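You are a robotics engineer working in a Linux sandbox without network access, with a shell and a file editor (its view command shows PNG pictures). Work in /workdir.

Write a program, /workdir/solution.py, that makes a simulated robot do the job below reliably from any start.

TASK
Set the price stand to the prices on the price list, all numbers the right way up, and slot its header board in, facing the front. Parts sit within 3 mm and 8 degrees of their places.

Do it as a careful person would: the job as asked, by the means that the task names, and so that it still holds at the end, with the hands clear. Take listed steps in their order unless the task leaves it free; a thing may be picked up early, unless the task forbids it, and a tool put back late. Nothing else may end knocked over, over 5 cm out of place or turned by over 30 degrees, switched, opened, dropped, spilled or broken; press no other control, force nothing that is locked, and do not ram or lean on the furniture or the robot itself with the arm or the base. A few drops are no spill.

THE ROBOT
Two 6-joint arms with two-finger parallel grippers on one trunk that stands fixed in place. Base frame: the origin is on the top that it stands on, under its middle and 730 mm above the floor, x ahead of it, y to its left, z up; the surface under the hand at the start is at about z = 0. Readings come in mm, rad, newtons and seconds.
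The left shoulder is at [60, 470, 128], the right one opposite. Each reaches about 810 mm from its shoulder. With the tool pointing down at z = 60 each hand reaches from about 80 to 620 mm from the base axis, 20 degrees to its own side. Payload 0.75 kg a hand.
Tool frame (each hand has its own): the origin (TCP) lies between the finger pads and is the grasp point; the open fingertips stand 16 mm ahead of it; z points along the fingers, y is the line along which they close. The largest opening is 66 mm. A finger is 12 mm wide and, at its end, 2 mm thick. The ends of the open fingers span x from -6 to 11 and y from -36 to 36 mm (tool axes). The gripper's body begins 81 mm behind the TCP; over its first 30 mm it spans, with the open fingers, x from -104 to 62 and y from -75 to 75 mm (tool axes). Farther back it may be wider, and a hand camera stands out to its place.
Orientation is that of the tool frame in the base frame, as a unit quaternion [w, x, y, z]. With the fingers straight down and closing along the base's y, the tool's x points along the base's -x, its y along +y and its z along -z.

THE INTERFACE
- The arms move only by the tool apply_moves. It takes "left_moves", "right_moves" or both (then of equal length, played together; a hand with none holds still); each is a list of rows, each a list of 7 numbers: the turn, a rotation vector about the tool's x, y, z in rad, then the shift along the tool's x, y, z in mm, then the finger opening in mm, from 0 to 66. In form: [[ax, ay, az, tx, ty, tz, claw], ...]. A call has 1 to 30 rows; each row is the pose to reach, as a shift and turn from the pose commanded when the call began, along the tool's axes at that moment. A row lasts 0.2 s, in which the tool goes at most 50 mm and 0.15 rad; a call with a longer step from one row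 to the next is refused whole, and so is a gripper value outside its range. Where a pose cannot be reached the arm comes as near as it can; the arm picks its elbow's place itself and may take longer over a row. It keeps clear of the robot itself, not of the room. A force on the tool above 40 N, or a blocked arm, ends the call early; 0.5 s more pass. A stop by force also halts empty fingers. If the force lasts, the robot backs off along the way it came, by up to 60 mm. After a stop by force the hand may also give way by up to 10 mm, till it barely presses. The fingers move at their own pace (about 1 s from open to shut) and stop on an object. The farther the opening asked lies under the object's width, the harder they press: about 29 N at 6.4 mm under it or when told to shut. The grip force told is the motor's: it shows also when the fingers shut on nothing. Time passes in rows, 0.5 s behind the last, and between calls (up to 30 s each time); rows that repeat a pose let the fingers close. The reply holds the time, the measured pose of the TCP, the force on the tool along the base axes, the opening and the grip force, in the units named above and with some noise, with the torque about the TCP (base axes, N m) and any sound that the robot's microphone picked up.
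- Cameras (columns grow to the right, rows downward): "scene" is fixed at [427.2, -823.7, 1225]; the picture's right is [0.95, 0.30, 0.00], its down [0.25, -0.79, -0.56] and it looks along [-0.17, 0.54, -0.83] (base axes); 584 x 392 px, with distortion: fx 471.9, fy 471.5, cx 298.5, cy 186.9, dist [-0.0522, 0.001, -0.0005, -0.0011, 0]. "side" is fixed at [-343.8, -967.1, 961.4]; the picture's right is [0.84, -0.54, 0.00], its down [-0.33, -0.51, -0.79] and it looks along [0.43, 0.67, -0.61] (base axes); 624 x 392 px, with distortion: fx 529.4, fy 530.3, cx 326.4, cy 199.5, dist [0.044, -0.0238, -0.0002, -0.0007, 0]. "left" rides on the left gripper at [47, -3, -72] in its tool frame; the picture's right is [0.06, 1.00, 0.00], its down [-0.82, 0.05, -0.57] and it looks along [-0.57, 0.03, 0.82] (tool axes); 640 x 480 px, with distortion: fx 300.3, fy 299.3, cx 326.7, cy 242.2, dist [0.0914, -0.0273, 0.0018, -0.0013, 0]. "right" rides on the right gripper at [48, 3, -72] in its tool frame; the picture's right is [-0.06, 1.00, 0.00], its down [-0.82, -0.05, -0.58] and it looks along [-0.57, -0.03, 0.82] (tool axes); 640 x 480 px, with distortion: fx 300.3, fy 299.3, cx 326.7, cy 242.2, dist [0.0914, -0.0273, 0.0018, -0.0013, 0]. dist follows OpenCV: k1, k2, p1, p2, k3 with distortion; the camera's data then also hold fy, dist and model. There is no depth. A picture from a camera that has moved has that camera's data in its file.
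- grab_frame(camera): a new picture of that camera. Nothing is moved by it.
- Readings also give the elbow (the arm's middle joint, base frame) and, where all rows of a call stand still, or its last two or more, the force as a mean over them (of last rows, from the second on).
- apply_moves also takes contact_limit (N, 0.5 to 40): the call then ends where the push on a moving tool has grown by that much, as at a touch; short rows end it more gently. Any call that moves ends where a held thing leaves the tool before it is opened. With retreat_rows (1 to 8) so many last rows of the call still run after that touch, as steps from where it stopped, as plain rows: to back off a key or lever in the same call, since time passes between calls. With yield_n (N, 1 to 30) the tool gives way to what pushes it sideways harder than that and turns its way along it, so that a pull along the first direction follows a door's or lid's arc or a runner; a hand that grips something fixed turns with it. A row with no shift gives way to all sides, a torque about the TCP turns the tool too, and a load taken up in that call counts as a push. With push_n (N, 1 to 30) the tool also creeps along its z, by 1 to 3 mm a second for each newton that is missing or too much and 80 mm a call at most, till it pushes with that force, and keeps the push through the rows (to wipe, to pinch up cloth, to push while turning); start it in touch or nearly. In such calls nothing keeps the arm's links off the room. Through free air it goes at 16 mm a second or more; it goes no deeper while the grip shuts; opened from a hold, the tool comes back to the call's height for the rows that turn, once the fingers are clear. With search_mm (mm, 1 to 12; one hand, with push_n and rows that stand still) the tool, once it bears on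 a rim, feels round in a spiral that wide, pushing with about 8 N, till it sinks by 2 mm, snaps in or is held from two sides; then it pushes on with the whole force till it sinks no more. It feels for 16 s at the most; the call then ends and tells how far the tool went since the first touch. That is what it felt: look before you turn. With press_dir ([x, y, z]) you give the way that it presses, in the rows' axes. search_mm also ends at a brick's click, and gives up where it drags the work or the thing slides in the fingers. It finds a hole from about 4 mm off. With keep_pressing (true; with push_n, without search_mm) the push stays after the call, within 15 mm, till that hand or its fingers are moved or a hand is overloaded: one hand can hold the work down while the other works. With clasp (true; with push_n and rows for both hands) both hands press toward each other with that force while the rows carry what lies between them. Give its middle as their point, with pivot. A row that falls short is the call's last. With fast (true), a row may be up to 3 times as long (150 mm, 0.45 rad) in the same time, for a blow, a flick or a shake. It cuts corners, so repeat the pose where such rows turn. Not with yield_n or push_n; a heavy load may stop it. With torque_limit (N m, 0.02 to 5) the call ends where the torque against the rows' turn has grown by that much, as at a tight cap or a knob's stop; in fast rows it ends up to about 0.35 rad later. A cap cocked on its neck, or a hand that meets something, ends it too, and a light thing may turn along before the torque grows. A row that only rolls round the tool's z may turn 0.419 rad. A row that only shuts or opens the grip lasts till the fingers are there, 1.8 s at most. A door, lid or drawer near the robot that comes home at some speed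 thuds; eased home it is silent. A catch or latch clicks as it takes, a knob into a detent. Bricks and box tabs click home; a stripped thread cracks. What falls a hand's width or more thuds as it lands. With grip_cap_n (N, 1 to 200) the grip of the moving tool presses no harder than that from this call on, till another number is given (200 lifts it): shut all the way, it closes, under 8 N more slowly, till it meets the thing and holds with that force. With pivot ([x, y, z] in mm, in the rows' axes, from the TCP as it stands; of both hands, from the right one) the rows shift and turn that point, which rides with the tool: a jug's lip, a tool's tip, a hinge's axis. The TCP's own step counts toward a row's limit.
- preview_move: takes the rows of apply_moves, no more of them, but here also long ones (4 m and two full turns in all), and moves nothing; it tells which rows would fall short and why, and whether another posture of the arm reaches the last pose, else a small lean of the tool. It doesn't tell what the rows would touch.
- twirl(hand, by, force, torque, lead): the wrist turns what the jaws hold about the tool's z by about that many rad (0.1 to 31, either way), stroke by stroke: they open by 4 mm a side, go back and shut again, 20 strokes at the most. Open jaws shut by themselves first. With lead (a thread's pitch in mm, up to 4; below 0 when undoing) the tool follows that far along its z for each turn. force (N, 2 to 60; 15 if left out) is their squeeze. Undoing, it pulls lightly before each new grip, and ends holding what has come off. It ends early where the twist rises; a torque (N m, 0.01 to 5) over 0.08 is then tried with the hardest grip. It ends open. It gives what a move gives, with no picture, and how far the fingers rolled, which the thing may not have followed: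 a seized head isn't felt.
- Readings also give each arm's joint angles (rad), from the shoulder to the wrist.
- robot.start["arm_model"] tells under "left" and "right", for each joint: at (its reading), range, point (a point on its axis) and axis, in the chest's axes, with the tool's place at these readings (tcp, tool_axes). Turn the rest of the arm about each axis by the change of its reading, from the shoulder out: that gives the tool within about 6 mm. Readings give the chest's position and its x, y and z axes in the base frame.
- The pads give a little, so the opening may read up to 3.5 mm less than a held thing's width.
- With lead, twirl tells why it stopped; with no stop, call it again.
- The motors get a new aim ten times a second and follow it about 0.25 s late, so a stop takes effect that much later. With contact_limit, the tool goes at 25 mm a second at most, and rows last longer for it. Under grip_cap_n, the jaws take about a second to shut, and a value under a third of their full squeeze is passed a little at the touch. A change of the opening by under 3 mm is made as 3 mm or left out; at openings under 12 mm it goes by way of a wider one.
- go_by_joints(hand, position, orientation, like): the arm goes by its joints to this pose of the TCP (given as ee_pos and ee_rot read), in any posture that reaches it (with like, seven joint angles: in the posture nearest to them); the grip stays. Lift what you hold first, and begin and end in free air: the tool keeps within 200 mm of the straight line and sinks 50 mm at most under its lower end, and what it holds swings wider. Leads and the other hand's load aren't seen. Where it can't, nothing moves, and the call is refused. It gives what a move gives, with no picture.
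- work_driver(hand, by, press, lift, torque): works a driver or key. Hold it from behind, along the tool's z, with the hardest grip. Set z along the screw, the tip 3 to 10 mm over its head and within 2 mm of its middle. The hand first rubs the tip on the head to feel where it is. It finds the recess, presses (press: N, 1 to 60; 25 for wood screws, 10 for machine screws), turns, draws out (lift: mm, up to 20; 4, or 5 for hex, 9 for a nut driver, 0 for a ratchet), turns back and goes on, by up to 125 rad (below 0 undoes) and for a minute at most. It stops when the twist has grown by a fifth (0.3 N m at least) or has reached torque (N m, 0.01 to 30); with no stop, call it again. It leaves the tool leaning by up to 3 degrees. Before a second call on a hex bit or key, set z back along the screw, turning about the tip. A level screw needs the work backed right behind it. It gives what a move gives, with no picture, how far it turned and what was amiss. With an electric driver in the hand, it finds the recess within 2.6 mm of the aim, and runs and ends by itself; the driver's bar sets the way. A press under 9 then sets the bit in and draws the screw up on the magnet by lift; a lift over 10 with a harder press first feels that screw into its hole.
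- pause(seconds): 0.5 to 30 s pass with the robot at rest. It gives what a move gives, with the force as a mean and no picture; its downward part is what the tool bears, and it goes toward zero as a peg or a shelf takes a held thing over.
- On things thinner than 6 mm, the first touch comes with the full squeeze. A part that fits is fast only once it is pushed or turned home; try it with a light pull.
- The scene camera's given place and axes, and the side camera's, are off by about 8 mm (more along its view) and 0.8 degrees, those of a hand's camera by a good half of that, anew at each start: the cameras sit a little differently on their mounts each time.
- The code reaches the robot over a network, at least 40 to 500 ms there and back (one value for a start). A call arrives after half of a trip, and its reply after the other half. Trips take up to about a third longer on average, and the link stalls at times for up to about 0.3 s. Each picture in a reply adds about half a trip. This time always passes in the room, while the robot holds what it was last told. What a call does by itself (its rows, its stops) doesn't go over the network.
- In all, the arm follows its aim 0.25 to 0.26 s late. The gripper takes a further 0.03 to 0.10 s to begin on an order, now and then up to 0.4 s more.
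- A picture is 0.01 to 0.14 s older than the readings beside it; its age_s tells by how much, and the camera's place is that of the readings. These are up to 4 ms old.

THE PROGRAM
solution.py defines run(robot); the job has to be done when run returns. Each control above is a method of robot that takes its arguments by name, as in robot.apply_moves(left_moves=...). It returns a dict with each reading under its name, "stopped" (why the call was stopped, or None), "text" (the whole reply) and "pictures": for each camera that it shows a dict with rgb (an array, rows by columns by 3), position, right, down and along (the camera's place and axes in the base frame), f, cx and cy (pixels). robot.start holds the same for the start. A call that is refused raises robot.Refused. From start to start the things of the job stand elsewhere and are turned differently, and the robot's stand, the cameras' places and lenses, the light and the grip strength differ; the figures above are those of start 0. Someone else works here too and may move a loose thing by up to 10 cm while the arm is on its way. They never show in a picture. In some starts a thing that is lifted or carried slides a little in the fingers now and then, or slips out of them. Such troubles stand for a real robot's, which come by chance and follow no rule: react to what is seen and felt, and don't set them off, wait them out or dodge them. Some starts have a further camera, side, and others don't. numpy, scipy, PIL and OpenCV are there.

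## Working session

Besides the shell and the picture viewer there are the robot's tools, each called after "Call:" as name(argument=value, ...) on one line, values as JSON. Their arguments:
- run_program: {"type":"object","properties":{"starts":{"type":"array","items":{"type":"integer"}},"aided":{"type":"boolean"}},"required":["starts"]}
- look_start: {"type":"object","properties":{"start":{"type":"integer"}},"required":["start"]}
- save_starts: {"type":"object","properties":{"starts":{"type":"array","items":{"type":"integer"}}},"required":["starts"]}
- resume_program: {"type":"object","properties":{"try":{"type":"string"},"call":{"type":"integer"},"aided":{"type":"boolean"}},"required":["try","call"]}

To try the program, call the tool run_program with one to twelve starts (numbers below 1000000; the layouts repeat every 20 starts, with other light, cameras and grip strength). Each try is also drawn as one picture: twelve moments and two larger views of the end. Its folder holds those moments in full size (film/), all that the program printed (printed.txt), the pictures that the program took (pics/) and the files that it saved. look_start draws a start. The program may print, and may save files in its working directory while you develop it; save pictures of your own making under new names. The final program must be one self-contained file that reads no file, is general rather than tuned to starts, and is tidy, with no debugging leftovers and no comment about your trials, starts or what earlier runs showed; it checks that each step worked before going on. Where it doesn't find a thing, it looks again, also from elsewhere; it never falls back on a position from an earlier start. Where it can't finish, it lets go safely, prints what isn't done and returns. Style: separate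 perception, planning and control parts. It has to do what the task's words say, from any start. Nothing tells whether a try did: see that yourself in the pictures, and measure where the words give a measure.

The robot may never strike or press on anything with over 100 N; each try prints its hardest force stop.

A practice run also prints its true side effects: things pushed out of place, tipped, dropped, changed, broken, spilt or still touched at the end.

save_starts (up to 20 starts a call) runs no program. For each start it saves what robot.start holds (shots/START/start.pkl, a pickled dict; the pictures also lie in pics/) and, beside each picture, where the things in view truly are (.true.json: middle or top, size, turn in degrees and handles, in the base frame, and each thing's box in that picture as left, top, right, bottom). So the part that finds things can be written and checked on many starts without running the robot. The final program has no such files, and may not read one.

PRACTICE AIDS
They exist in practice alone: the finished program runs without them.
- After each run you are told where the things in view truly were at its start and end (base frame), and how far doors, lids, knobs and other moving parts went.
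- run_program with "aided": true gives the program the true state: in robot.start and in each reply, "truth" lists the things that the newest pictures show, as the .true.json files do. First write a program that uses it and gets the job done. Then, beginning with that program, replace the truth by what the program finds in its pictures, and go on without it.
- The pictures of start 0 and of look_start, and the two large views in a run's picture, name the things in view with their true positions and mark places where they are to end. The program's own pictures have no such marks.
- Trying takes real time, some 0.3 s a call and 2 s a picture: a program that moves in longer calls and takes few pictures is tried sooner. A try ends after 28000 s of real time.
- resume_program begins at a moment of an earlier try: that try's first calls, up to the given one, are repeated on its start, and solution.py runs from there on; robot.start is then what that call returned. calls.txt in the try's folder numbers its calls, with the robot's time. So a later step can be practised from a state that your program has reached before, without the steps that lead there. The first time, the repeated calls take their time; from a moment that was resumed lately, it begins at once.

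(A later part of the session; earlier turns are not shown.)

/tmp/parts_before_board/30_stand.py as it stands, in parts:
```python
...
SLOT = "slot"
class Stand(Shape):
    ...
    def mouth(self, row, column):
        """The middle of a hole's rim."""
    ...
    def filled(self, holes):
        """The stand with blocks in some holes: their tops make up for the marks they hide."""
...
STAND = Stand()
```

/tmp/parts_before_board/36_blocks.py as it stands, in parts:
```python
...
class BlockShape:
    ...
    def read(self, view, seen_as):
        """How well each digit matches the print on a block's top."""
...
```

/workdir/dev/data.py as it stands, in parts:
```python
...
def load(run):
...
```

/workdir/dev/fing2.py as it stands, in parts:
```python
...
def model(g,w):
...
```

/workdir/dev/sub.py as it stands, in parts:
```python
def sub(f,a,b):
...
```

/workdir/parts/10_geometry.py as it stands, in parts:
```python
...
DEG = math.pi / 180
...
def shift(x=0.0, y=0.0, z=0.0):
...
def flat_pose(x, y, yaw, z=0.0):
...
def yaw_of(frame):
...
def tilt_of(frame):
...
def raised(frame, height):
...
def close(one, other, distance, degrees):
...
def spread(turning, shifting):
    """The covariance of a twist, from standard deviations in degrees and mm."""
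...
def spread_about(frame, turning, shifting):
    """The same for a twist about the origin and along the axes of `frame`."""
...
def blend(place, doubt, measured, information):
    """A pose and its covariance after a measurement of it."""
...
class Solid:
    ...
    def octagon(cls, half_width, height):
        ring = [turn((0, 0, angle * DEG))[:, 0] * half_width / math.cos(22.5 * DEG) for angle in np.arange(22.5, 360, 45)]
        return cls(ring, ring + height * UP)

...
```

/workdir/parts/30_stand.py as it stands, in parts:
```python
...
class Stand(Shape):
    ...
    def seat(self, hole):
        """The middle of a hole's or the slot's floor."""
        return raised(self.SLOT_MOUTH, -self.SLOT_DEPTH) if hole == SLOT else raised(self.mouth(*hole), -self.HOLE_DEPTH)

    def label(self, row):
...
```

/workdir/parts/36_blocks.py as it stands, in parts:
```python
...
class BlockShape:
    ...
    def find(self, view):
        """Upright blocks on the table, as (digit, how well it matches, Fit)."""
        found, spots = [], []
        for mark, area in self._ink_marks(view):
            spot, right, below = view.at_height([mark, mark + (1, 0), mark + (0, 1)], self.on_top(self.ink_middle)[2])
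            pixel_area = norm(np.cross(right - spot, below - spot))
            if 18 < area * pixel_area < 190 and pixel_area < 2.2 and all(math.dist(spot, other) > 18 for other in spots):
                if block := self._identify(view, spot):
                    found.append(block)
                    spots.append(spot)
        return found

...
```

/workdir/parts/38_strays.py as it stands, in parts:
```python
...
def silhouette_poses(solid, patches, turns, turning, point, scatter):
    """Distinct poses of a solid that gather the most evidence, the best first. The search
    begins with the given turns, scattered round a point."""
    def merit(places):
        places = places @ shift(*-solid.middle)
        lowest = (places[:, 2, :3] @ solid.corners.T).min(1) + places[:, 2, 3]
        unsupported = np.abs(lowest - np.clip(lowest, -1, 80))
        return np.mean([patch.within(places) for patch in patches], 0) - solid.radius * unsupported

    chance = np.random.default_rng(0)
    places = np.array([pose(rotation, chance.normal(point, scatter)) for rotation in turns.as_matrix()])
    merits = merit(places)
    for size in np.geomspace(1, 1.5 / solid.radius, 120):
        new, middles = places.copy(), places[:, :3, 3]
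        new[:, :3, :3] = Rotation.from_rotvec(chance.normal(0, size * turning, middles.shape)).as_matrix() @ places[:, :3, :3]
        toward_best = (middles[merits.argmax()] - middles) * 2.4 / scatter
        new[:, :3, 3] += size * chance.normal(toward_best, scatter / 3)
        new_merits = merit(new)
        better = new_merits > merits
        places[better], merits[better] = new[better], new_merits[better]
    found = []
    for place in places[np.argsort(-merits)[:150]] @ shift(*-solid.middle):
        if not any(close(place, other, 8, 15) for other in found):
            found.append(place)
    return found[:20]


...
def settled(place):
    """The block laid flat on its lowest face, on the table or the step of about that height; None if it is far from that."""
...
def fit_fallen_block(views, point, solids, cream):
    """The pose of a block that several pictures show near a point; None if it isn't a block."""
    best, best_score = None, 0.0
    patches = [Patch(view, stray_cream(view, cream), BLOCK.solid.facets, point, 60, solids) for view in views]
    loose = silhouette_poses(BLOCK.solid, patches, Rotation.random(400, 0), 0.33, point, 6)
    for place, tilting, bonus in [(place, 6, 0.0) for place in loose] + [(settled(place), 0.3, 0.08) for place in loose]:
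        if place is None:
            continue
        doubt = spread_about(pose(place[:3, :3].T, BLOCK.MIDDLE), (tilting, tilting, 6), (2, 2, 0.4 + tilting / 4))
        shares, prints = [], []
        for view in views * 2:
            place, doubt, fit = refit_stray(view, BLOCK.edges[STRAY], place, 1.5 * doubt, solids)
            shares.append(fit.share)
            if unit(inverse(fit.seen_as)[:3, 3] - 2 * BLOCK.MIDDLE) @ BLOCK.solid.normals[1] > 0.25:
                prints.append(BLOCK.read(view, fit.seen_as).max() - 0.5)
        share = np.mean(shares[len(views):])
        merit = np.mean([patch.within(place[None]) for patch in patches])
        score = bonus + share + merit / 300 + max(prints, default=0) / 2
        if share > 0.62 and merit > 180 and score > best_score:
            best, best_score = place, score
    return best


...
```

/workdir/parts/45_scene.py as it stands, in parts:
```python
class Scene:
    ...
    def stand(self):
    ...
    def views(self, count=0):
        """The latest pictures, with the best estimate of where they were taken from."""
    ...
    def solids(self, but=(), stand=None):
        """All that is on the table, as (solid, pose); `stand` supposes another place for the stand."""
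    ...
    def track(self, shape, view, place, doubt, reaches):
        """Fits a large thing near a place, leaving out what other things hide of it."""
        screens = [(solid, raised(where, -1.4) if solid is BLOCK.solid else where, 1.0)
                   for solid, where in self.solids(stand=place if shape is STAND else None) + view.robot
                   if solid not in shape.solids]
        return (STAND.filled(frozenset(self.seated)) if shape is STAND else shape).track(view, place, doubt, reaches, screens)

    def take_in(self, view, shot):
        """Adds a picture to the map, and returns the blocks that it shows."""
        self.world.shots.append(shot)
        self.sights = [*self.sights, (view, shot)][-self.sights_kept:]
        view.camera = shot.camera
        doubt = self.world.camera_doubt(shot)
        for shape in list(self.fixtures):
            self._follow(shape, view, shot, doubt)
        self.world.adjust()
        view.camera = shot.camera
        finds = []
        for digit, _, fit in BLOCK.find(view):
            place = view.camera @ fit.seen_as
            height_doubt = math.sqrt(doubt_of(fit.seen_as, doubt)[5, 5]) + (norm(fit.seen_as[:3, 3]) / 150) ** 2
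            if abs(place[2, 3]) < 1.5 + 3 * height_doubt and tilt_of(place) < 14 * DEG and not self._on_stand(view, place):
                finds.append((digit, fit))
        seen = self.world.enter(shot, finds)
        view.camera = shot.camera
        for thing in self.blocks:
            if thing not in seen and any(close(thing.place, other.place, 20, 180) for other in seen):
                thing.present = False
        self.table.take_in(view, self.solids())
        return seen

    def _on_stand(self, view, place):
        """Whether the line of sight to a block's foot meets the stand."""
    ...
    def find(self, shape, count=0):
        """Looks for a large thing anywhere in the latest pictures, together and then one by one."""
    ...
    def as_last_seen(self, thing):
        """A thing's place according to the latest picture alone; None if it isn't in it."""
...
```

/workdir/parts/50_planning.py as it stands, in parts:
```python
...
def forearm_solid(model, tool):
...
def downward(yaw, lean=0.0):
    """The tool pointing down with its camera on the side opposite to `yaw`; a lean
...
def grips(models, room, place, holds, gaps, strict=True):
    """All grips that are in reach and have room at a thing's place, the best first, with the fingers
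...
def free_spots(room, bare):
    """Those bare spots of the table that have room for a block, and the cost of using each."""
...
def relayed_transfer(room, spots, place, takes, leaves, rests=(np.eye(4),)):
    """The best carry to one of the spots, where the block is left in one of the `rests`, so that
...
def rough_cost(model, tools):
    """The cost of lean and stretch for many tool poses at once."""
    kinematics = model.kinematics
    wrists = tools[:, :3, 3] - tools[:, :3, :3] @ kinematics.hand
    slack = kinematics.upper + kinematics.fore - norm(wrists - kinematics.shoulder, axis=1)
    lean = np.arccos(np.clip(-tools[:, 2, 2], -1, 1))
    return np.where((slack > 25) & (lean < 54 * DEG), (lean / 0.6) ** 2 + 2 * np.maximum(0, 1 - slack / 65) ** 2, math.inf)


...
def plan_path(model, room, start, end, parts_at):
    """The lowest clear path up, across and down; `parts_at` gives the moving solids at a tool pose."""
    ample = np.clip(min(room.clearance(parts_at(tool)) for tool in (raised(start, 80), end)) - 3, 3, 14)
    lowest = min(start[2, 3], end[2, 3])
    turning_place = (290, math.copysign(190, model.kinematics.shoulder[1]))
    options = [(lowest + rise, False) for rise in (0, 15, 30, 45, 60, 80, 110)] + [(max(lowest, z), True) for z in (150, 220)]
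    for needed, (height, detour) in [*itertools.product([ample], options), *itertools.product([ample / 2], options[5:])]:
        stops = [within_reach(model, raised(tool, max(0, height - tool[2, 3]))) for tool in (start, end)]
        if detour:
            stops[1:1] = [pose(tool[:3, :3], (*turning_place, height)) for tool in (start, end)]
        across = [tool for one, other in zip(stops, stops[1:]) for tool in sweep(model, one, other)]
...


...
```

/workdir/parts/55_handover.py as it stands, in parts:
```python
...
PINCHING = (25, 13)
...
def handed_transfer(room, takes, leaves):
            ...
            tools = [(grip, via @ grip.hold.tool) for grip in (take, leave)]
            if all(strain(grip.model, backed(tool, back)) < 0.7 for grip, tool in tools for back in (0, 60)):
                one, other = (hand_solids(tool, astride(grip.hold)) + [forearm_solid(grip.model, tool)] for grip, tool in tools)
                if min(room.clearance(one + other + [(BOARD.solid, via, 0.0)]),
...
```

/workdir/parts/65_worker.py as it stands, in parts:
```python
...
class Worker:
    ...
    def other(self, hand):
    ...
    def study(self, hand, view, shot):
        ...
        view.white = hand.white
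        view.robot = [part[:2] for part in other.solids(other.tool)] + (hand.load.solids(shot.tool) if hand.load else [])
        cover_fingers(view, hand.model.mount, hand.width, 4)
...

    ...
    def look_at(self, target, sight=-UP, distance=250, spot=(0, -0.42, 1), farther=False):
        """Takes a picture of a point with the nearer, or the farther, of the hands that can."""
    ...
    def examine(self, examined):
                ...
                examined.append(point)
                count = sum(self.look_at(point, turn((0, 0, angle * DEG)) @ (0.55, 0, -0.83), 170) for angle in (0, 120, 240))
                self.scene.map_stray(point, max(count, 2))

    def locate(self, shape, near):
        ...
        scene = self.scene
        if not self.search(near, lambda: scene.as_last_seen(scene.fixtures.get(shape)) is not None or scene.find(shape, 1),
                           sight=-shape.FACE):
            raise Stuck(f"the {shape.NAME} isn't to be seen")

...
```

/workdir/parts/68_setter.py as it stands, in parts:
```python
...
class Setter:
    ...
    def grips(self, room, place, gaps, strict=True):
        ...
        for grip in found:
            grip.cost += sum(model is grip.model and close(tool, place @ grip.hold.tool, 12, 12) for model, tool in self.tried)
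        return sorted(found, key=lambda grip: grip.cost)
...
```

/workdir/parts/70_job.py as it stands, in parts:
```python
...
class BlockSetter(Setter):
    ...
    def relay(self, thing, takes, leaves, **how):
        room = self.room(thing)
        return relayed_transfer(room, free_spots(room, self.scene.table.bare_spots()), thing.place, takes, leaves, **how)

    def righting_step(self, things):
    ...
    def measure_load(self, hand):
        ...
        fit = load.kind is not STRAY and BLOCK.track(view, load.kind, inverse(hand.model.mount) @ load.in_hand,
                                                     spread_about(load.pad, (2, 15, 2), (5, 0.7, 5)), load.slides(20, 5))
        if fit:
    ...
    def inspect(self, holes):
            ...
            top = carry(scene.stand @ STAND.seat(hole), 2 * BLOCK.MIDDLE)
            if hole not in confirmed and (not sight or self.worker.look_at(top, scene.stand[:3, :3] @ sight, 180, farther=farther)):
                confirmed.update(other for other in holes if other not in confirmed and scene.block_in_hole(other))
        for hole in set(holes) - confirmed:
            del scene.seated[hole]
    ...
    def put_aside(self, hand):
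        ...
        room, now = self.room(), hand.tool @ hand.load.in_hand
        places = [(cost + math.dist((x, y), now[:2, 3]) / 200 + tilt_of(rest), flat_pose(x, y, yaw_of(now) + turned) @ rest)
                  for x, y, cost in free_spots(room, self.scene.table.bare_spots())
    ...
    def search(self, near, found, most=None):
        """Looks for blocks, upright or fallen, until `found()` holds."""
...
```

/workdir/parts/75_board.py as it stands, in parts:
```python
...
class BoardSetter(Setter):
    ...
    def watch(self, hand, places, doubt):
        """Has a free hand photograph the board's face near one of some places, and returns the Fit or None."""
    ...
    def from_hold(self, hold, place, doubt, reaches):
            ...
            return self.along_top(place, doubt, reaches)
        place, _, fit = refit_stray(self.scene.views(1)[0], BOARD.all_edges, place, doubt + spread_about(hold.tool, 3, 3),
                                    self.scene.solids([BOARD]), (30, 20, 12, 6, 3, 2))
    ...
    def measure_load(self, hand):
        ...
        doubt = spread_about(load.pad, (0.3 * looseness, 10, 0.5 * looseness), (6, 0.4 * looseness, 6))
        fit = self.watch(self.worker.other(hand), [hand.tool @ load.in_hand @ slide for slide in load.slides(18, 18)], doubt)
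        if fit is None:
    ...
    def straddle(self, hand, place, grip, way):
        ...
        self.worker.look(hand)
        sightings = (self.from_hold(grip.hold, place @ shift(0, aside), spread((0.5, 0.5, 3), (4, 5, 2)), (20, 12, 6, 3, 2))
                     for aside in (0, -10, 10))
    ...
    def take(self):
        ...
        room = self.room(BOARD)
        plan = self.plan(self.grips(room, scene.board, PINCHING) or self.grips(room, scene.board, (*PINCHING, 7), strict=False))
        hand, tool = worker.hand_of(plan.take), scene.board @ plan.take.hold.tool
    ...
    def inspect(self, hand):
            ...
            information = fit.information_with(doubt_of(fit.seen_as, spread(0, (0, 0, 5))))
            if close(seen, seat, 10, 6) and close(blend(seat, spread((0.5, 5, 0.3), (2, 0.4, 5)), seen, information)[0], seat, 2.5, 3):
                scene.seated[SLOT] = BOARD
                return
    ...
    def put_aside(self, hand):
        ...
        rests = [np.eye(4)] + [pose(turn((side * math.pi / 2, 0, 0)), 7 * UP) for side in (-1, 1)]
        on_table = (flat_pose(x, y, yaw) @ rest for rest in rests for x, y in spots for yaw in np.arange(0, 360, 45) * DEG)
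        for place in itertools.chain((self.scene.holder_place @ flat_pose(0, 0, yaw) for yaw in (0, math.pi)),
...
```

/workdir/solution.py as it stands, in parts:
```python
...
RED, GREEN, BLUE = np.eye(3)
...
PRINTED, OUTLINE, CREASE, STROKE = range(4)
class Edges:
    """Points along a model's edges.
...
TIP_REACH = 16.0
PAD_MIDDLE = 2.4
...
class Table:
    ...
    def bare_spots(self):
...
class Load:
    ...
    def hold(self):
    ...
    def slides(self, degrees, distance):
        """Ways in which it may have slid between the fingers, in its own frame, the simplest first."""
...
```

```bash
cd /workdir && cp -r parts parts_before_wrap && cp solution.py /tmp/before.py && sed -n 36,50p parts/37_list.py && sed -n 116,128p parts/37_list.py && sed -n 5,20p parts/55_handover.py && sed -n 188,194p parts/45_scene.py && sed -n 86,90p parts/38_strays.py
```

```text
    LINES, RULE = (211.5, 168.0, 124.5, 81.0), 241.8
    DIGIT_COLUMNS, NAME_MIDDLE, NAME_SIZE = (105.5, 82.5, 59.5, 36.5), -97.0, (172.0, 40.0)

    def __init__(self):
        across, up, face = self.SHEET[:3, :3].T
        corners = carry(self.SHEET, [(x * self.HALF_WIDTH, y, 0) for y in (0, self.LENGTH) for x in (-1, 1)])
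        strokes = [(-180, self.RULE, 180, self.RULE, 40)] + [(x, y - 10, x, y + 2, 3) for y in self.LINES
                                                             for x in (160.8, 171.2)]
        self.edges = Edges(rectangle(corners[0], corners[1] - corners[0], corners[2] - corners[0], 12, 1, RED)
                           + [(*carry(self.SHEET, [(x0, y0, 0), (x1, y1, 0)]), count, STROKE, np.zeros(3), -GREEN, [face])
                              for x0, y0, x1, y1, count in strokes])
        prices = grid(self.DIGIT_COLUMNS[:3], self.LINES, [0])
        words = np.vstack([grid([-165, -145, -125, 140, 163], self.LINES, [0]), grid([-160, -100, -20], [268], [0])])
        self.probes = carry(self.SHEET, np.vstack([prices, words])).round()
        self.probe_weights = np.repeat([2.0, -1.0], [len(prices), len(words)])
        length, thickness = self.HALF_LENGTH, self.HALF_THICKNESS
        self.solid = Solid.box((-length, -thickness, self.TAB_HEIGHT), (length, thickness, self.HEIGHT))
        self.tab = Solid.box((-self.TAB_HALF_LENGTH, -thickness, 0), (self.TAB_HALF_LENGTH, thickness, self.TAB_HEIGHT))
        self.solids = [self.solid, self.tab]
        self.holder = Solid.box((-75, -25, -self.REST_HEIGHT), (75, 25, 10))
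        sheet = rectangle((2.2 - length, -thickness - 0.2, self.TAB_HEIGHT + 2.2), (155.6, 0, 0), (0, 0, 45.6), 4, 1, GREEN)
        self.edges = Edges(sheet + [(a, b, max(2, round(math.dist(a, b) / 6)), OUTLINE, one + other, GREEN, [one, other])
                                    for a, b, one, other in self.solid.ridges() if max(a[2], b[2]) > self.TAB_HEIGHT])
        ridges = self.solid.ridges() + [ridge for ridge in self.tab.ridges() if ridge[0][2] == 0]
        self.all_edges = Edges(sheet + [(a, b, max(1, round(math.dist(a, b) / 6)), OUTLINE, np.zeros(3), GREEN, [one, other])
                                        for a, b, one, other in ridges if not a[2] == b[2] == self.TAB_HEIGHT], 0.5)
        self.cream_facets = self.solid.facets[2:3]
        self.wooden_facets = np.vstack([np.delete(self.solid.facets, (0, 2), 0), np.delete(self.tab.facets, 1, 0)])
def clear_of_board(tool):
    return Room([(BOARD.solid, np.eye(4))], ()).clearance([(solid, tool, 0.0) for solid in HAND_BODY], table=False) > 6


FACE_HOLDS = [Hold(tool, 2 * BOARD.HALF_THICKNESS, (x / 70) ** 2)
              for x, flip, lean in grid((0, -30, 30, -55, 55), (0, math.pi), np.arange(-50, 51, 10) * DEG)
              if clear_of_board(tool := shift(x, 0, 40) @ downward(flip, lean) @ shift(-PAD_MIDDLE, 0, -11))]
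EDGE_HOLDS = [Hold(pose(turn((side * math.pi / 2 + roll, 0, 0)), BOARD.solid.middle + (x, 0, 0))
                   @ shift(0, 0, -depth - 25 * abs(math.sin(roll))) @ downward(flip, lean) @ shift(-PAD_MIDDLE, 0, -TIP_REACH),
                   50 * math.cos(roll) + 5 * abs(math.sin(roll)), 3 - depth / 4 + 2 * abs(roll))
              for side, roll, x, depth, flip, lean in grid((-1, 1), (0, -0.33, 0.33), (-71, 71), (1, 3.5, 6), (0, math.pi),
                                                           np.arange(-30, 31, 15) * DEG)]
PINCHING = (25, 13)


def by_faces(hold):
        """Maps the board if the latest pictures show it near a point."""
        solids = self.solids()
        wood = [(solid, place) for solid, place in solids if solid in (BOARD.holder, *STAND.solids)]
        self.fallen_board = fit_fallen_board(self.views(count), point, yaw, (self.holder_place, self.stand @ STAND.seat(SLOT)),
                                             solids, self._cream_solids(), wood)

    def unmap_board(self):

def settled(place):
    """The block laid flat on its lowest face, on the table or the step of about that height; None if it is far from that."""
    face = (BLOCK.solid.normals @ place[2, :3]).argmin()
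    middle, down = carry(place, BLOCK.MIDDLE), place[:3, :3] @ BLOCK.solid.normals[face]
```

```bash
cd /workdir/dev && python3 - <<'P'
from sub import sub
def brk(f, before, after, indent):
    sub('parts/'+f, before+' '+after, before+'\n'+' '*indent+after)
brk('10_geometry.py','half_width / math.cos(22.5 * DEG)','for angle in np.arange(22.5',16)
sub('parts/30_stand.py','''        return raised(self.SLOT_MOUTH, -self.SLOT_DEPTH) if hole == SLOT else raised(self.mouth(*hole), -self.HOLE_DEPTH)
''','''        if hole == SLOT:
            return raised(self.SLOT_MOUTH, -self.SLOT_DEPTH)
        return raised(self.mouth(*hole), -self.HOLE_DEPTH)
''')
sub('parts/36_blocks.py','''            if 18 < area * pixel_area < 190 and pixel_area < 2.2 and all(math.dist(spot, other) > 18 for other in spots):
''','''            if (18 < area * pixel_area < 190 and pixel_area < 2.2
                    and all(math.dist(spot, other) > 18 for other in spots)):
''')
sub('parts/37_list.py','across, up, face = self.SHEET[:3, :3].T','face = self.SHEET[:3, 2]')
brk('37_list.py','(x1, y1, 0)]),','count, STROKE',31)
brk('37_list.py','self.TAB_HEIGHT + 2.2),','(155.6, 0, 0)',26)
sub('parts/37_list.py','''        self.edges = Edges(sheet + [(a, b, max(2, round(math.dist(a, b) / 6)), OUTLINE, one + other, GREEN, [one, other])
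                                    for a, b,''','''        self.edges = Edges(
            sheet + [(a, b, max(2, round(math.dist(a, b) / 6)), OUTLINE, one + other, GREEN, [one, other])
                     for a, b,''')
sub('parts/37_list.py','''        self.all_edges = Edges(sheet + [(a, b, max(1, round(math.dist(a, b) / 6)), OUTLINE, np.zeros(3), GREEN, [one, other])
                                        for a, b,''','''        self.all_edges = Edges(
            sheet + [(a, b, max(1, round(math.dist(a, b) / 6)), OUTLINE, np.zeros(3), GREEN, [one, other])
                     for a, b,''')
sub('parts/38_strays.py','''new[:, :3, :3] = Rotation.from_rotvec(chance.normal(0, size * turning, middles.shape)).as_matrix() @ places[:, :3, :3]
''','''new[:, :3, :3] = (Rotation.from_rotvec(chance.normal(0, size * turning, middles.shape)).as_matrix()
                          @ places[:, :3, :3])
''')
sub('parts/38_strays.py','''of about that height; None if it is far from that."""''','''of about that height;
    None if it is far from that."""''')
sub('parts/38_strays.py','''in [(place, 6, 0.0) for place in loose] + [(settled(place), 0.3, 0.08) for place in loose]:''','''in ([(place, 6, 0.0) for place in loose]
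                                  + [(settled(place), 0.3, 0.08) for place in loose]):''')
sub('parts/45_scene.py','''        return (STAND.filled(frozenset(self.seated)) if shape is STAND else shape).track(view, place, doubt, reaches, screens)
''','''        model = STAND.filled(frozenset(self.seated)) if shape is STAND else shape
        return model.track(view, place, doubt, reaches, screens)
''')
sub('parts/45_scene.py','''            if abs(place[2, 3]) < 1.5 + 3 * height_doubt and tilt_of(place) < 14 * DEG and not self._on_stand(view, place):
''','''            if (abs(place[2, 3]) < 1.5 + 3 * height_doubt and tilt_of(place) < 14 * DEG
                    and not self._on_stand(view, place)):
''')
brk('45_scene.py','self.views(count), point, yaw,','(self.holder_place',45)
brk('50_planning.py','(lean < 54 * DEG),','(lean / 0.6) ** 2 + 2',20)
sub('parts/50_planning.py','''options = [(lowest + rise, False) for rise in (0, 15, 30, 45, 60, 80, 110)] + [(max(lowest, z), True) for z in (150, 220)]''','''options = ([(lowest + rise, False) for rise in (0, 15, 30, 45, 60, 80, 110)]
               + [(max(lowest, z), True) for z in (150, 220)])''')
brk('50_planning.py','itertools.product([ample], options),','*itertools.product([ample / 2]',37)
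brk('55_handover.py','abs(math.sin(roll))) @ downward(flip, lean)','@ shift(-PAD_MIDDLE, 0, -TIP_REACH)',19)
sub('parts/55_handover.py','''(1, 3.5, 6), (0, math.pi),
                                                           np.arange''','''(1, 3.5, 6),
                                                           (0, math.pi), np.arange''')
brk('55_handover.py','[forearm_solid(grip.model, tool)]','for grip, tool in tools',30)
sub('parts/65_worker.py','''view.robot = [part[:2] for part in other.solids(other.tool)] + (hand.load.solids(shot.tool) if hand.load else [])''','''view.robot = ([part[:2] for part in other.solids(other.tool)]
                      + (hand.load.solids(shot.tool) if hand.load else []))''')
brk('65_worker.py','(0.55, 0, -0.83), 170)','for angle in (0, 120, 240)',28)
sub('parts/65_worker.py','''        if not self.search(near, lambda: scene.as_last_seen(scene.fixtures.get(shape)) is not None or scene.find(shape, 1),
''','''        if not self.search(near,
                           lambda: scene.as_last_seen(scene.fixtures.get(shape)) is not None or scene.find(shape, 1),
''')
brk('68_setter.py','place @ grip.hold.tool, 12, 12)','for model, tool in self.tried',29)
sub('parts/70_job.py','''        return relayed_transfer(room, free_spots(room, self.scene.table.bare_spots()), thing.place, takes, leaves, **how)
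''','''        spots = free_spots(room, self.scene.table.bare_spots())
        return relayed_transfer(room, spots, thing.place, takes, leaves, **how)
''')
brk('70_job.py','(5, 0.7, 5)),','load.slides(20, 5))',53)
sub('parts/70_job.py','''            if hole not in confirmed and (not sight or self.worker.look_at(top, scene.stand[:3, :3] @ sight, 180, farther=farther)):
''','''            if hole not in confirmed and (
                    not sight or self.worker.look_at(top, scene.stand[:3, :3] @ sight, 180, farther=farther)):
''')
brk('70_job.py','/ 200 + tilt_of(rest),','flat_pose(x, y, yaw_of(now) + turned)',19)
brk('75_board.py','BOARD.all_edges, place,','doubt + spread_about(hold.tool, 3, 3)',36)
brk('75_board.py','self.watch(self.worker.other(hand),','[hand.tool @ load.in_hand @ slide',25)
brk('75_board.py','spread((0.5, 0.5, 3), (4, 5, 2)),','(20, 12, 6, 3, 2))',36)
brk('75_board.py','self.grips(room, scene.board, PINCHING)','or self.grips(room, scene.board, (*PINCHING',25)
sub('parts/75_board.py','''            if close(seen, seat, 10, 6) and close(blend(seat, spread((0.5, 5, 0.3), (2, 0.4, 5)), seen, information)[0], seat, 2.5, 3):
''','''            play = spread((0.5, 5, 0.3), (2, 0.4, 5))
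            if close(seen, seat, 10, 6) and close(blend(seat, play, seen, information)[0], seat, 2.5, 3):
''')
brk('75_board.py','(flat_pose(x, y, yaw) @ rest','for rest in rests for x, y in spots',20)
P
cd /workdir && ./build.sh final && awk 'length>120 {print FILENAME":"FNR": "$0}' parts/*.py; python3 - <<'P'
import ast,difflib
a,b=(ast.unparse(ast.parse(open(f).read())).split('\n') for f in ('/tmp/before.py','/workdir/solution.py'))
print('\n'.join(l[:230] for l in difflib.unified_diff(a,b,n=0,lineterm='')))
P
sed -n 48,57p parts/45_scene.py
```

```text
2837 lines
--- 
+++ 
@@ -545 +545,3 @@
-        return raised(self.SLOT_MOUTH, -self.SLOT_DEPTH) if hole == SLOT else raised(self.mouth(*hole), -self.HOLE_DEPTH)
+        if hole == SLOT:
+            return raised(self.SLOT_MOUTH, -self.SLOT_DEPTH)
+        return raised(self.mouth(*hole), -self.HOLE_DEPTH)
@@ -749 +751 @@
-        across, up, face = self.SHEET[:3, :3].T
+        face = self.SHEET[:3, 2]
@@ -926 +928,2 @@
-    """The block laid flat on its lowest face, on the table or the step of about that height; None if it is far from that."""
+    """The block laid flat on its lowest face, on the table or the step of about that height;
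+    None if it is far from that."""
@@ -1234 +1237,2 @@
-        return (STAND.filled(frozenset(self.seated)) if shape is STAND else shape).track(view, place, doubt, reaches, screens)
+        model = STAND.filled(frozenset(self.seated)) if shape is STAND else shape
+        return model.track(view, place, doubt, reaches, screens)
@@ -2013 +2017,2 @@
-        return relayed_transfer(room, free_spots(room, self.scene.table.bare_spots()), thing.place, takes, leaves, **how)
+        spots = free_spots(room, self.scene.table.bare_spots())
+        return relayed_transfer(room, spots, thing.place, takes, leaves, **how)
@@ -2381 +2386,2 @@
-            if close(seen, seat, 10, 6) and close(blend(seat, spread((0.5, 5, 0.3), (2, 0.4, 5)), seen, information)[0], seat, 2.5, 3):
+            play = spread((0.5, 5, 0.3), (2, 0.4, 5))
+            if close(seen, seat, 10, 6) and close(blend(seat, play, seen, information)[0], seat, 2.5, 3):

    def track(self, shape, view, place, doubt, reaches):
        """Fits a large thing near a place, leaving out what other things hide of it."""
        screens = [(solid, raised(where, -1.4) if solid is BLOCK.solid else where, 1.0)
                   for solid, where in self.solids(stand=place if shape is STAND else None) + view.robot
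                   if solid not in shape.solids]
        model = STAND.filled(frozenset(self.seated)) if shape is STAND else shape
        return model.track(view, place, doubt, reaches, screens)

    def take_in(self, view, shot):
```

Call:
run_program(starts=[900,901,902,903,904,905,906,907,908,909])

```text
start 900: the program ran to its end; ended at 1032 s after 401 calls; force stops 0; side effects: none; picture: runs/035_start900/film.png
truly, at the start (base frame, mm): price stand middle [329.0, -97.0, 28.0], turned -78.0 degrees; number two block middle [184.0, -419.0, 16.0], turned -116.0 degrees; number seven block middle [298.0, -343.0, 16.0], turned 0.0 degrees; number zero block middle [335.0, -399.0, 16.0], turned -75.0 degrees; number three block middle [402.0, 139.0, 16.0], turned -47.0 degrees; number two block middle [151.0, -19.0, 16.0], turned 171.0 degrees; number zero block middle [130.0, -197.0, 16.0], turned 35.0 degrees; number eight block middle [393.0, 73.0, 16.0], turned -100.0 degrees; number six block middle [281.0, 70.0, 16.0], turned 38.0 degrees; number zero block middle [109.0, 132.0, 16.0], turned 12.0 degrees; number one block middle [170.0, -329.0, 16.0], turned 18.0 degrees; number zero block middle [455.0, 97.0, 16.0], turned -162.0 degrees; number eight block middle [223.0, -277.0, 16.0], turned -74.0 degrees; number zero block middle [362.0, -324.0, 16.0], turned -123.0 degrees; header board middle [449.0, -383.0, 39.0], turned -95.0 degrees; matcha bonbon middle [356.0, -511.0, 14.0], turned -90.0 degrees
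truly, at the end (base frame, mm): price stand middle [329.0, -97.0, 28.0], turned -78.0 degrees; number two block middle [184.0, -419.0, 16.0], turned -116.0 degrees; number seven block middle [254.0, -153.0, 25.0], turned -78.0 degrees; number zero block middle [307.0, -173.0, 34.0], turned -78.0 degrees; number three block middle [294.0, -113.0, 34.0], turned -79.0 degrees; number two block middle [248.0, -122.0, 25.0], turned -78.0 degrees; number zero block middle [401.0, -153.0, 52.0], turned -79.0 degrees; number eight block middle [342.0, -103.0, 43.0], turned -78.0 degrees; number six block middle [348.0, -133.0, 43.0], turned -78.0 degrees; number zero block middle [261.0, -183.0, 25.0], turned -78.0 degrees; number one block middle [382.0, -62.0, 52.0], turned -78.0 degrees; number zero block middle [354.0, -163.0, 43.0], turned -78.0 degrees; number eight block middle [395.0, -123.0, 52.0], turned -78.0 degrees; number zero block middle [389.0, -92.0, 52.0], turned -78.0 degrees; header board middle [449.0, -383.0, 39.0], turned -95.0 degrees; white bonbon middle [300.0, -511.0, 14.0], turned -81.0 degrees
Stopped because a block is missing or out of reach. Not done: the 2 in row 2 from the front, place 2 from the right, the header board.

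start 901: the program ran to its end; ended at 693 s after 315 calls; force stops 0; side effects: none; picture: runs/035_start901/film.png
truly, at the start (base frame, mm): price stand middle [355.0, 11.0, 28.0], turned 175.0 degrees; number two block middle [185.0, -182.0, 16.0], turned -98.0 degrees; number seven block middle [274.0, -226.0, 16.0], turned 22.0 degrees; number zero block middle [241.0, -291.0, 16.0], turned -69.0 degrees; number three block middle [158.0, 222.0, 16.0], turned -68.0 degrees; number two block middle [153.0, 86.0, 16.0], turned -161.0 degrees; number zero block middle [199.0, -105.0, 16.0], turned 11.0 degrees; number eight block middle [363.0, 169.0, 16.0], turned -91.0 degrees; number six block middle [202.0, 156.0, 16.0], turned -23.0 degrees; number zero block middle [324.0, 285.0, 16.0], turned -31.0 degrees; number one block middle [225.0, -159.0, 16.0], turned -3.0 degrees; number zero block middle [439.0, 235.0, 16.0], turned -166.0 degrees; number eight block middle [293.0, -159.0, 16.0], turned -124.0 degrees; number zero block middle [330.0, -261.0, 16.0], turned -57.0 degrees; header board middle [433.0, -233.0, 39.0], turned -79.0 degrees; number nine block middle [345.0, -165.0, 16.0], turned -89.0 degrees
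truly, at the end (base frame, mm): price stand middle [355.0, 11.0, 28.0], turned 175.0 degrees; number two block middle [353.0, 97.0, 25.0], turned 175.0 degrees; number seven block middle [322.0, 99.0, 25.0], turned 175.0 degrees; number zero block middle [284.0, 5.0, 43.0], turned 175.0 degrees; number three block middle [350.0, 48.0, 34.0], turned 176.0 degrees; number two block middle [318.0, 51.0, 34.0], turned 176.0 degrees; number zero block middle [292.0, 102.0, 25.0], turned 175.0 degrees; number eight block middle [311.0, -45.0, 52.0], turned 175.0 degrees; number six block middle [315.0, 3.0, 43.0], turned 176.0 degrees; number zero block middle [342.0, -47.0, 52.0], turned 175.0 degrees; number one block middle [373.0, -49.0, 52.0], turned 175.0 degrees; number zero block middle [281.0, -42.0, 52.0], turned 175.0 degrees; number eight block middle [346.0, 1.0, 43.0], turned 176.0 degrees; number zero block middle [288.0, 53.0, 34.0], turned 176.0 degrees; header board middle [347.0, -85.0, 75.0], turned 176.0 degrees; white bonbon middle [300.0, -411.0, 14.0], turned -81.0 degrees

start 902: the program ran to its end; ended at 638 s after 271 calls; force stops 0; side effects: none; picture: runs/035_start902/film.png
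truly, at the start (base frame, mm): price stand middle [275.0, -7.0, 28.0], turned -80.0 degrees; number two block middle [126.0, -278.0, 16.0], turned -97.0 degrees; number seven block middle [357.0, -275.0, 16.0], turned -11.0 degrees; number zero block middle [401.0, -325.0, 16.0], turned -96.0 degrees; number three block middle [402.0, 243.0, 16.0], turned -46.0 degrees; number two block middle [269.0, 158.0, 16.0], turned -175.0 degrees; number zero block middle [230.0, -175.0, 16.0], turned -9.0 degrees; number eight block middle [337.0, 175.0, 16.0], turned -86.0 degrees; number six block middle [178.0, 163.0, 16.0], turned 26.0 degrees; number zero block middle [175.0, 271.0, 16.0], turned -9.0 degrees; number one block middle [146.0, -208.0, 16.0], turned -38.0 degrees; number zero block middle [400.0, 150.0, 16.0], turned 172.0 degrees; number eight block middle [298.0, -209.0, 16.0], turned -123.0 degrees; number zero block middle [243.0, -248.0, 16.0], turned -99.0 degrees; header board middle [529.0, -222.0, 39.0], turned -58.0 degrees; price list middle [560.0, 95.0, 133.0], turned -95.0 degrees
truly, at the end (base frame, mm): price stand middle [275.0, -7.0, 28.0], turned -80.0 degrees; number two block middle [194.0, -30.0, 25.0], turned -79.0 degrees; number seven block middle [199.0, -61.0, 25.0], turned -79.0 degrees; number zero block middle [346.0, -65.0, 52.0], turned -79.0 degrees; number three block middle [241.0, -21.0, 34.0], turned -79.0 degrees; number two block middle [246.0, -52.0, 34.0], turned -79.0 degrees; number zero block middle [205.0, -91.0, 25.0], turned -80.0 degrees; number eight block middle [341.0, -35.0, 52.0], turned -79.0 degrees; number six block middle [294.0, -43.0, 43.0], turned -79.0 degrees; number zero block middle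 [299.0, -74.0, 43.0], turned -79.0 degrees; number one block middle [329.0, 26.0, 52.0], turned -79.0 degrees; number zero block middle [334.0, -4.0, 52.0], turned -79.0 degrees; number eight block middle [288.0, -13.0, 43.0], turned -80.0 degrees; number zero block middle [252.0, -82.0, 34.0], turned -79.0 degrees; header board middle [370.0, 11.0, 75.0], turned -79.0 degrees; white bonbon middle [300.0, -411.0, 14.0], turned -81.0 degrees

start 903: the program ran to its end; ended at 693 s after 313 calls; force stops 0; side effects: none; picture: runs/035_start903/film.png
truly, at the start (base frame, mm): price stand middle [336.0, 52.0, 28.0], turned -79.0 degrees; number two block middle [176.0, -160.0, 16.0], turned -122.0 degrees; number seven block middle [402.0, -104.0, 16.0], turned -2.0 degrees; number zero block middle [231.0, -217.0, 16.0], turned -88.0 degrees; number three block middle [169.0, 281.0, 16.0], turned -46.0 degrees; number two block middle [170.0, 196.0, 16.0], turned -171.0 degrees; number zero block middle [167.0, -67.0, 16.0], turned 18.0 degrees; number eight block middle [319.0, 227.0, 16.0], turned -81.0 degrees; number six block middle [262.0, 214.0, 16.0], turned 47.0 degrees; number zero block middle [206.0, 375.0, 16.0], turned 0.0 degrees; number one block middle [327.0, -236.0, 16.0], turned -8.0 degrees; number zero block middle [443.0, 227.0, 16.0], turned 174.0 degrees; number eight block middle [292.0, -132.0, 16.0], turned -128.0 degrees; number zero block middle [444.0, -115.0, 16.0], turned -113.0 degrees; header board middle [427.0, -226.0, 39.0], turned -98.0 degrees; number nine block middle [345.0, -115.0, 16.0], turned -89.0 degrees
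truly, at the end (base frame, mm): price stand middle [336.0, 52.0, 28.0], turned -79.0 degrees; number two block middle [255.0, 28.0, 25.0], turned -79.0 degrees; number seven block middle [260.0, -2.0, 25.0], turned -79.0 degrees; number zero block middle [407.0, -6.0, 52.0], turned -80.0 degrees; number three block middle [301.0, 37.0, 34.0], turned -79.0 degrees; number two block middle [307.0, 7.0, 34.0], turned -79.0 degrees; number zero block middle [396.0, 55.0, 52.0], turned -79.0 degrees; number eight block middle [402.0, 25.0, 52.0], turned -79.0 degrees; number six block middle [355.0, 16.0, 43.0], turned -79.0 degrees; number zero block middle [313.0, -23.0, 34.0], turned -79.0 degrees; number one block middle [390.0, 86.0, 52.0], turned -79.0 degrees; number zero block middle [361.0, -14.0, 43.0], turned -79.0 degrees; number eight block middle [349.0, 47.0, 43.0], turned -80.0 degrees; number zero block middle [266.0, -32.0, 25.0], turned -79.0 degrees; header board middle [431.0, 71.0, 75.0], turned -79.0 degrees; white bonbon middle [300.0, -417.0, 14.0], turned -89.0 degrees

start 904: the program ran to its end; ended at 831 s after 371 calls; force stops 0; side effects: none; picture: runs/035_start904/film.png
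truly, at the start (base frame, mm): price stand middle [349.0, 39.0, 28.0], turned 8.0 degrees; number two block middle [176.0, -118.0, 16.0], turned -51.0 degrees; number seven block middle [197.0, -70.0, 16.0], turned 10.0 degrees; number zero block middle [272.0, -181.0, 16.0], turned -94.0 degrees; number three block middle [340.0, 355.0, 16.0], turned -66.0 degrees; number two block middle [296.0, 235.0, 16.0], turned -175.0 degrees; number zero block middle [153.0, -46.0, 16.0], turned 19.0 degrees; number eight block middle [395.0, 197.0, 16.0], turned -105.0 degrees; number six block middle [199.0, 131.0, 16.0], turned 14.0 degrees; number zero block middle [117.0, 329.0, 16.0], turned 26.0 degrees; number one block middle [135.0, -174.0, 16.0], turned 12.0 degrees; number zero block middle [406.0, 292.0, 16.0], turned -150.0 degrees; number eight block middle [266.0, -131.0, 16.0], turned -84.0 degrees; number zero block middle [340.0, -215.0, 16.0], turned -103.0 degrees; header board middle [424.0, -207.0, 39.0], turned -81.0 degrees; number nine block middle [345.0, -115.0, 16.0], turned -89.0 degrees
truly, at the end (base frame, mm): price stand middle [349.0, 39.0, 28.0], turned 8.0 degrees; number two block middle [368.0, -44.0, 25.0], turned 8.0 degrees; number seven block middle [399.0, -40.0, 25.0], turned 8.0 degrees; number zero block middle [429.0, -37.0, 25.0], turned 8.0 degrees; number three block middle [362.0, 3.0, 34.0], turned 8.0 degrees; number two block middle [392.0, 8.0, 34.0], turned 8.0 degrees; number zero block middle [349.0, 99.0, 52.0], turned 8.0 degrees; number eight block middle [380.0, 102.0, 52.0], turned 7.0 degrees; number six block middle [386.0, 55.0, 43.0], turned 7.0 degrees; number zero block middle [410.0, 107.0, 52.0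], turned 7.0 degrees; number one block middle [319.0, 94.0, 52.0], turned 8.0 degrees; number zero block middle [424.0, 12.0, 34.0], turned 8.0 degrees; number eight block middle [356.0, 51.0, 43.0], turned 8.0 degrees; number zero block middle [417.0, 59.0, 43.0], turned 8.0 degrees; header board middle [336.0, 134.0, 75.0], turned 8.0 degrees; white bonbon middle [300.0, -417.0, 14.0], turned -89.0 degrees

start 905: the program ran to its end; ended at 763 s after 312 calls; force stops 0; side effects: none; picture: runs/035_start905/film.png
truly, at the start (base frame, mm): price stand middle [291.0, 90.0, 28.0], turned -83.0 degrees; number two block middle [104.0, -149.0, 16.0], turned -78.0 degrees; number seven block middle [179.0, -95.0, 16.0], turned -21.0 degrees; number zero block middle [370.0, -211.0, 16.0], turned -65.0 degrees; number three block middle [174.0, 319.0, 16.0], turned -51.0 degrees; number two block middle [396.0, 310.0, 16.0], turned -172.0 degrees; number zero block middle [230.0, -62.0, 16.0], turned 5.0 degrees; number eight block middle [376.0, 259.0, 16.0], turned -50.0 degrees; number six block middle [129.0, 128.0, 16.0], turned -19.0 degrees; number zero block middle [127.0, 255.0, 16.0], turned 27.0 degrees; number one block middle [246.0, -163.0, 16.0], turned 15.0 degrees; number zero block middle [327.0, 308.0, 16.0], turned -174.0 degrees; number eight block middle [299.0, -68.0, 16.0], turned -93.0 degrees; number zero block middle [424.0, -100.0, 16.0], turned -106.0 degrees; header board middle [515.0, -130.0, 39.0], turned -115.0 degrees; number nine block middle [345.0, -65.0, 16.0], turned -89.0 degrees
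truly, at the end (base frame, mm): price stand middle [292.0, 90.0, 28.0], turned -82.0 degrees; number two block middle [209.0, 72.0, 25.0], turned -82.0 degrees; number seven block middle [213.0, 41.0, 25.0], turned -83.0 degrees; number zero block middle [312.0, 22.0, 43.0], turned -83.0 degrees; number three block middle [256.0, 77.0, 34.0], turned -82.0 degrees; number two block middle [260.0, 47.0, 34.0], turned -83.0 degrees; number zero block middle [352.0, 90.0, 52.0], turned -83.0 degrees; number eight block middle [356.0, 59.0, 52.0], turned -82.0 degrees; number six block middle [308.0, 53.0, 43.0], turned -83.0 degrees; number zero block middle [264.0, 16.0, 34.0], turned -83.0 degrees; number one block middle [347.0, 121.0, 52.0], turned -83.0 degrees; number zero block middle [359.0, 29.0, 52.0], turned -82.0 degrees; number eight block middle [303.0, 84.0, 43.0], turned -83.0 degrees; number zero block middle [217.0, 10.0, 25.0], turned -83.0 degrees; header board middle [387.0, 103.0, 75.0], turned -82.0 degrees; heart bonbon middle [300.0, -423.0, 14.0], turned -87.0 degrees

start 906: the program ran to its end; ended at 635 s after 306 calls; force stops 0; side effects: none; picture: runs/035_start906/film.png
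truly, at the start (base frame, mm): price stand middle [343.0, 0.0, 28.0], turned -102.0 degrees; number two block middle [133.0, -284.0, 16.0], turned -105.0 degrees; number seven block middle [299.0, -226.0, 16.0], turned 2.0 degrees; number zero block middle [189.0, -271.0, 16.0], turned -105.0 degrees; number three block middle [389.0, 310.0, 16.0], turned -60.0 degrees; number two block middle [286.0, 180.0, 16.0], turned 139.0 degrees; number zero block middle [113.0, -96.0, 16.0], turned 0.0 degrees; number eight block middle [453.0, 176.0, 16.0], turned -88.0 degrees; number six block middle [180.0, 152.0, 16.0], turned -18.0 degrees; number zero block middle [101.0, 269.0, 16.0], turned 19.0 degrees; number one block middle [163.0, -120.0, 16.0], turned -18.0 degrees; number zero block middle [398.0, 235.0, 16.0], turned -168.0 degrees; number eight block middle [173.0, -59.0, 16.0], turned -60.0 degrees; number zero block middle [354.0, -227.0, 16.0], turned -110.0 degrees; header board middle [436.0, -272.0, 39.0], turned -89.0 degrees; number nine block middle [345.0, -165.0, 16.0], turned -89.0 degrees
truly, at the end (base frame, mm): price stand middle [344.0, 0.0, 28.0], turned -101.0 degrees; number two block middle [259.0, 9.0, 25.0], turned -101.0 degrees; number seven block middle [253.0, -21.0, 25.0], turned -101.0 degrees; number zero block middle [294.0, -61.0, 34.0], turned -101.0 degrees; number three block middle [306.0, 0.0, 34.0], turned -102.0 degrees; number two block middle [300.0, -31.0, 34.0], turned -102.0 degrees; number zero block middle [388.0, -80.0, 52.0], turned -101.0 degrees; number eight block middle [394.0, -50.0, 52.0], turned -101.0 degrees; number six block middle [347.0, -41.0, 43.0], turned -101.0 degrees; number zero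 block middle [341.0, -71.0, 43.0], turned -101.0 degrees; number one block middle [406.0, 11.0, 52.0], turned -102.0 degrees; number zero block middle [400.0, -19.0, 52.0], turned -101.0 degrees; number eight block middle [353.0, -10.0, 43.0], turned -102.0 degrees; number zero block middle [247.0, -51.0, 25.0], turned -102.0 degrees; header board middle [438.0, -19.0, 75.0], turned -102.0 degrees; white bonbon middle [300.0, -411.0, 14.0], turned -81.0 degrees

start 907: the program ran to its end; ended at 769 s after 308 calls; force stops 0; side effects: none; picture: runs/035_start907/film.png
truly, at the start (base frame, mm): price stand middle [345.0, 5.0, 28.0], turned 171.0 degrees; number two block middle [177.0, -250.0, 16.0], turned -118.0 degrees; number seven block middle [285.0, -216.0, 16.0], turned 22.0 degrees; number zero block middle [300.0, -325.0, 16.0], turned -61.0 degrees; number three block middle [360.0, 276.0, 16.0], turned -87.0 degrees; number two block middle [156.0, 34.0, 16.0], turned 160.0 degrees; number zero block middle [172.0, -73.0, 16.0], turned 23.0 degrees; number eight block middle [351.0, 164.0, 16.0], turned -95.0 degrees; number six block middle [113.0, 81.0, 16.0], turned 40.0 degrees; number zero block middle [179.0, 296.0, 16.0], turned 42.0 degrees; number one block middle [240.0, -230.0, 16.0], turned 14.0 degrees; number zero block middle [347.0, 213.0, 16.0], turned 138.0 degrees; number eight block middle [193.0, -153.0, 16.0], turned -78.0 degrees; number zero block middle [330.0, -227.0, 16.0], turned -96.0 degrees; header board middle [422.0, -240.0, 39.0], turned -100.0 degrees; number nine block middle [345.0, -165.0, 16.0], turned -89.0 degrees
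truly, at the end (base frame, mm): price stand middle [345.0, 6.0, 28.0], turned 171.0 degrees; number two block middle [311.0, 48.0, 34.0], turned 171.0 degrees; number seven block middle [319.0, 95.0, 25.0], turned 171.0 degrees; number zero block middle [282.0, 53.0, 34.0], turned 171.0 degrees; number three block middle [343.0, 43.0, 34.0], turned 172.0 degrees; number two block middle [349.0, 91.0, 25.0], turned 171.0 degrees; number zero block middle [274.0, 5.0, 43.0], turned 172.0 degrees; number eight block middle [298.0, -47.0, 52.0], turned 172.0 degrees; number six block middle [304.0, 1.0, 43.0], turned 172.0 degrees; number zero block middle [267.0, -43.0, 52.0], turned 172.0 degrees; number one block middle [358.0, -57.0, 52.0], turned 172.0 degrees; number zero block middle [328.0, -52.0, 52.0], turned 171.0 degrees; number eight block middle [336.0, -5.0, 43.0], turned 171.0 degrees; number zero block middle [289.0, 100.0, 25.0], turned 171.0 degrees; header board middle [330.0, -89.0, 75.0], turned 171.0 degrees; white bonbon middle [300.0, -411.0, 14.0], turned -81.0 degrees

start 908: the program ran to its end; ended at 683 s after 294 calls; force stops 0; side effects: none; picture: runs/035_start908/film.png
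truly, at the start (base frame, mm): price stand middle [332.0, -87.0, 28.0], turned -93.0 degrees; number two block middle [281.0, -429.0, 16.0], turned -122.0 degrees; number seven block middle [154.0, -237.0, 16.0], turned -21.0 degrees; number zero block middle [411.0, -257.0, 16.0], turned -89.0 degrees; number three block middle [354.0, 194.0, 16.0], turned -113.0 degrees; number two block middle [276.0, 71.0, 16.0], turned 144.0 degrees; number zero block middle [135.0, -126.0, 16.0], turned -8.0 degrees; number eight block middle [395.0, 73.0, 16.0], turned -104.0 degrees; number six block middle [352.0, 66.0, 16.0], turned 17.0 degrees; number zero block middle [287.0, 179.0, 16.0], turned -24.0 degrees; number one block middle [274.0, -374.0, 16.0], turned -18.0 degrees; number zero block middle [418.0, 140.0, 16.0], turned -176.0 degrees; number eight block middle [280.0, -250.0, 16.0], turned -104.0 degrees; number zero block middle [270.0, -308.0, 16.0], turned -112.0 degrees; header board middle [427.0, -365.0, 39.0], turned -86.0 degrees; number four block middle [285.0, 125.0, 16.0], turned -2.0 degrees
truly, at the end (base frame, mm): price stand middle [332.0, -87.0, 28.0], turned -93.0 degrees; number two block middle [292.0, -124.0, 34.0], turned -93.0 degrees; number seven block middle [244.0, -122.0, 25.0], turned -94.0 degrees; number zero block middle [291.0, -155.0, 34.0], turned -93.0 degrees; number three block middle [295.0, -93.0, 34.0], turned -93.0 degrees; number two block middle [246.0, -90.0, 25.0], turned -93.0 degrees; number zero block middle [391.0, -99.0, 52.0], turned -93.0 degrees; number eight block middle [342.0, -96.0, 43.0], turned -94.0 degrees; number six block middle [341.0, -127.0, 43.0], turned -93.0 degrees; number zero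 block middle [243.0, -152.0, 25.0], turned -93.0 degrees; number one block middle [392.0, -68.0, 52.0], turned -94.0 degrees; number zero block middle [339.0, -158.0, 43.0], turned -94.0 degrees; number eight block middle [389.0, -130.0, 52.0], turned -94.0 degrees; number zero block middle [387.0, -160.0, 52.0], turned -93.0 degrees; header board middle [427.0, -93.0, 75.0], turned -93.0 degrees; white bonbon middle [300.0, -511.0, 14.0], turned -81.0 degrees

start 909: the program ran to its end; ended at 625 s after 292 calls; force stops 0; side effects: none; picture: runs/035_start909/film.png
truly, at the start (base frame, mm): price stand middle [324.0, -1.0, 28.0], turned -72.0 degrees; number two block middle [140.0, -242.0, 16.0], turned -104.0 degrees; number seven block middle [269.0, -217.0, 16.0], turned 6.0 degrees; number zero block middle [339.0, -290.0, 16.0], turned -89.0 degrees; number three block middle [393.0, 201.0, 16.0], turned -68.0 degrees; number two block middle [298.0, 174.0, 16.0], turned 176.0 degrees; number zero block middle [88.0, -47.0, 16.0], turned 1.0 degrees; number eight block middle [349.0, 183.0, 16.0], turned -91.0 degrees; number six block middle [128.0, 97.0, 16.0], turned 20.0 degrees; number zero block middle [285.0, 323.0, 16.0], turned -28.0 degrees; number one block middle [128.0, -127.0, 16.0], turned -5.0 degrees; number zero block middle [324.0, 272.0, 16.0], turned 150.0 degrees; number eight block middle [250.0, -172.0, 16.0], turned -88.0 degrees; number zero block middle [345.0, -205.0, 16.0], turned -100.0 degrees; header board middle [413.0, -273.0, 39.0], turned -83.0 degrees; number nine block middle [345.0, -165.0, 16.0], turned -89.0 degrees
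truly, at the end (base frame, mm): price stand middle [324.0, -1.0, 28.0], turned -72.0 degrees; number two block middle [246.0, -35.0, 25.0], turned -72.0 degrees; number seven block middle [254.0, -64.0, 25.0], turned -72.0 degrees; number zero block middle [401.0, -50.0, 52.0], turned -73.0 degrees; number three block middle [291.0, -20.0, 34.0], turned -73.0 degrees; number two block middle [300.0, -50.0, 34.0], turned -73.0 degrees; number zero block middle [382.0, 9.0, 52.0], turned -72.0 degrees; number eight block middle [392.0, -20.0, 52.0], turned -73.0 degrees; number six block middle [346.0, -35.0, 43.0], turned -72.0 degrees; number zero block middle [355.0, -65.0, 43.0], turned -72.0 degrees; number one block middle [373.0, 39.0, 52.0], turned -72.0 degrees; number zero block middle [310.0, -79.0, 34.0], turned -71.0 degrees; number eight block middle [336.0, -6.0, 43.0], turned -73.0 degrees; number zero block middle [264.0, -94.0, 25.0], turned -72.0 degrees; header board middle [415.0, 28.0, 75.0], turned -72.0 degrees; white bonbon middle [300.0, -411.0, 14.0], turned -81.0 degrees
```

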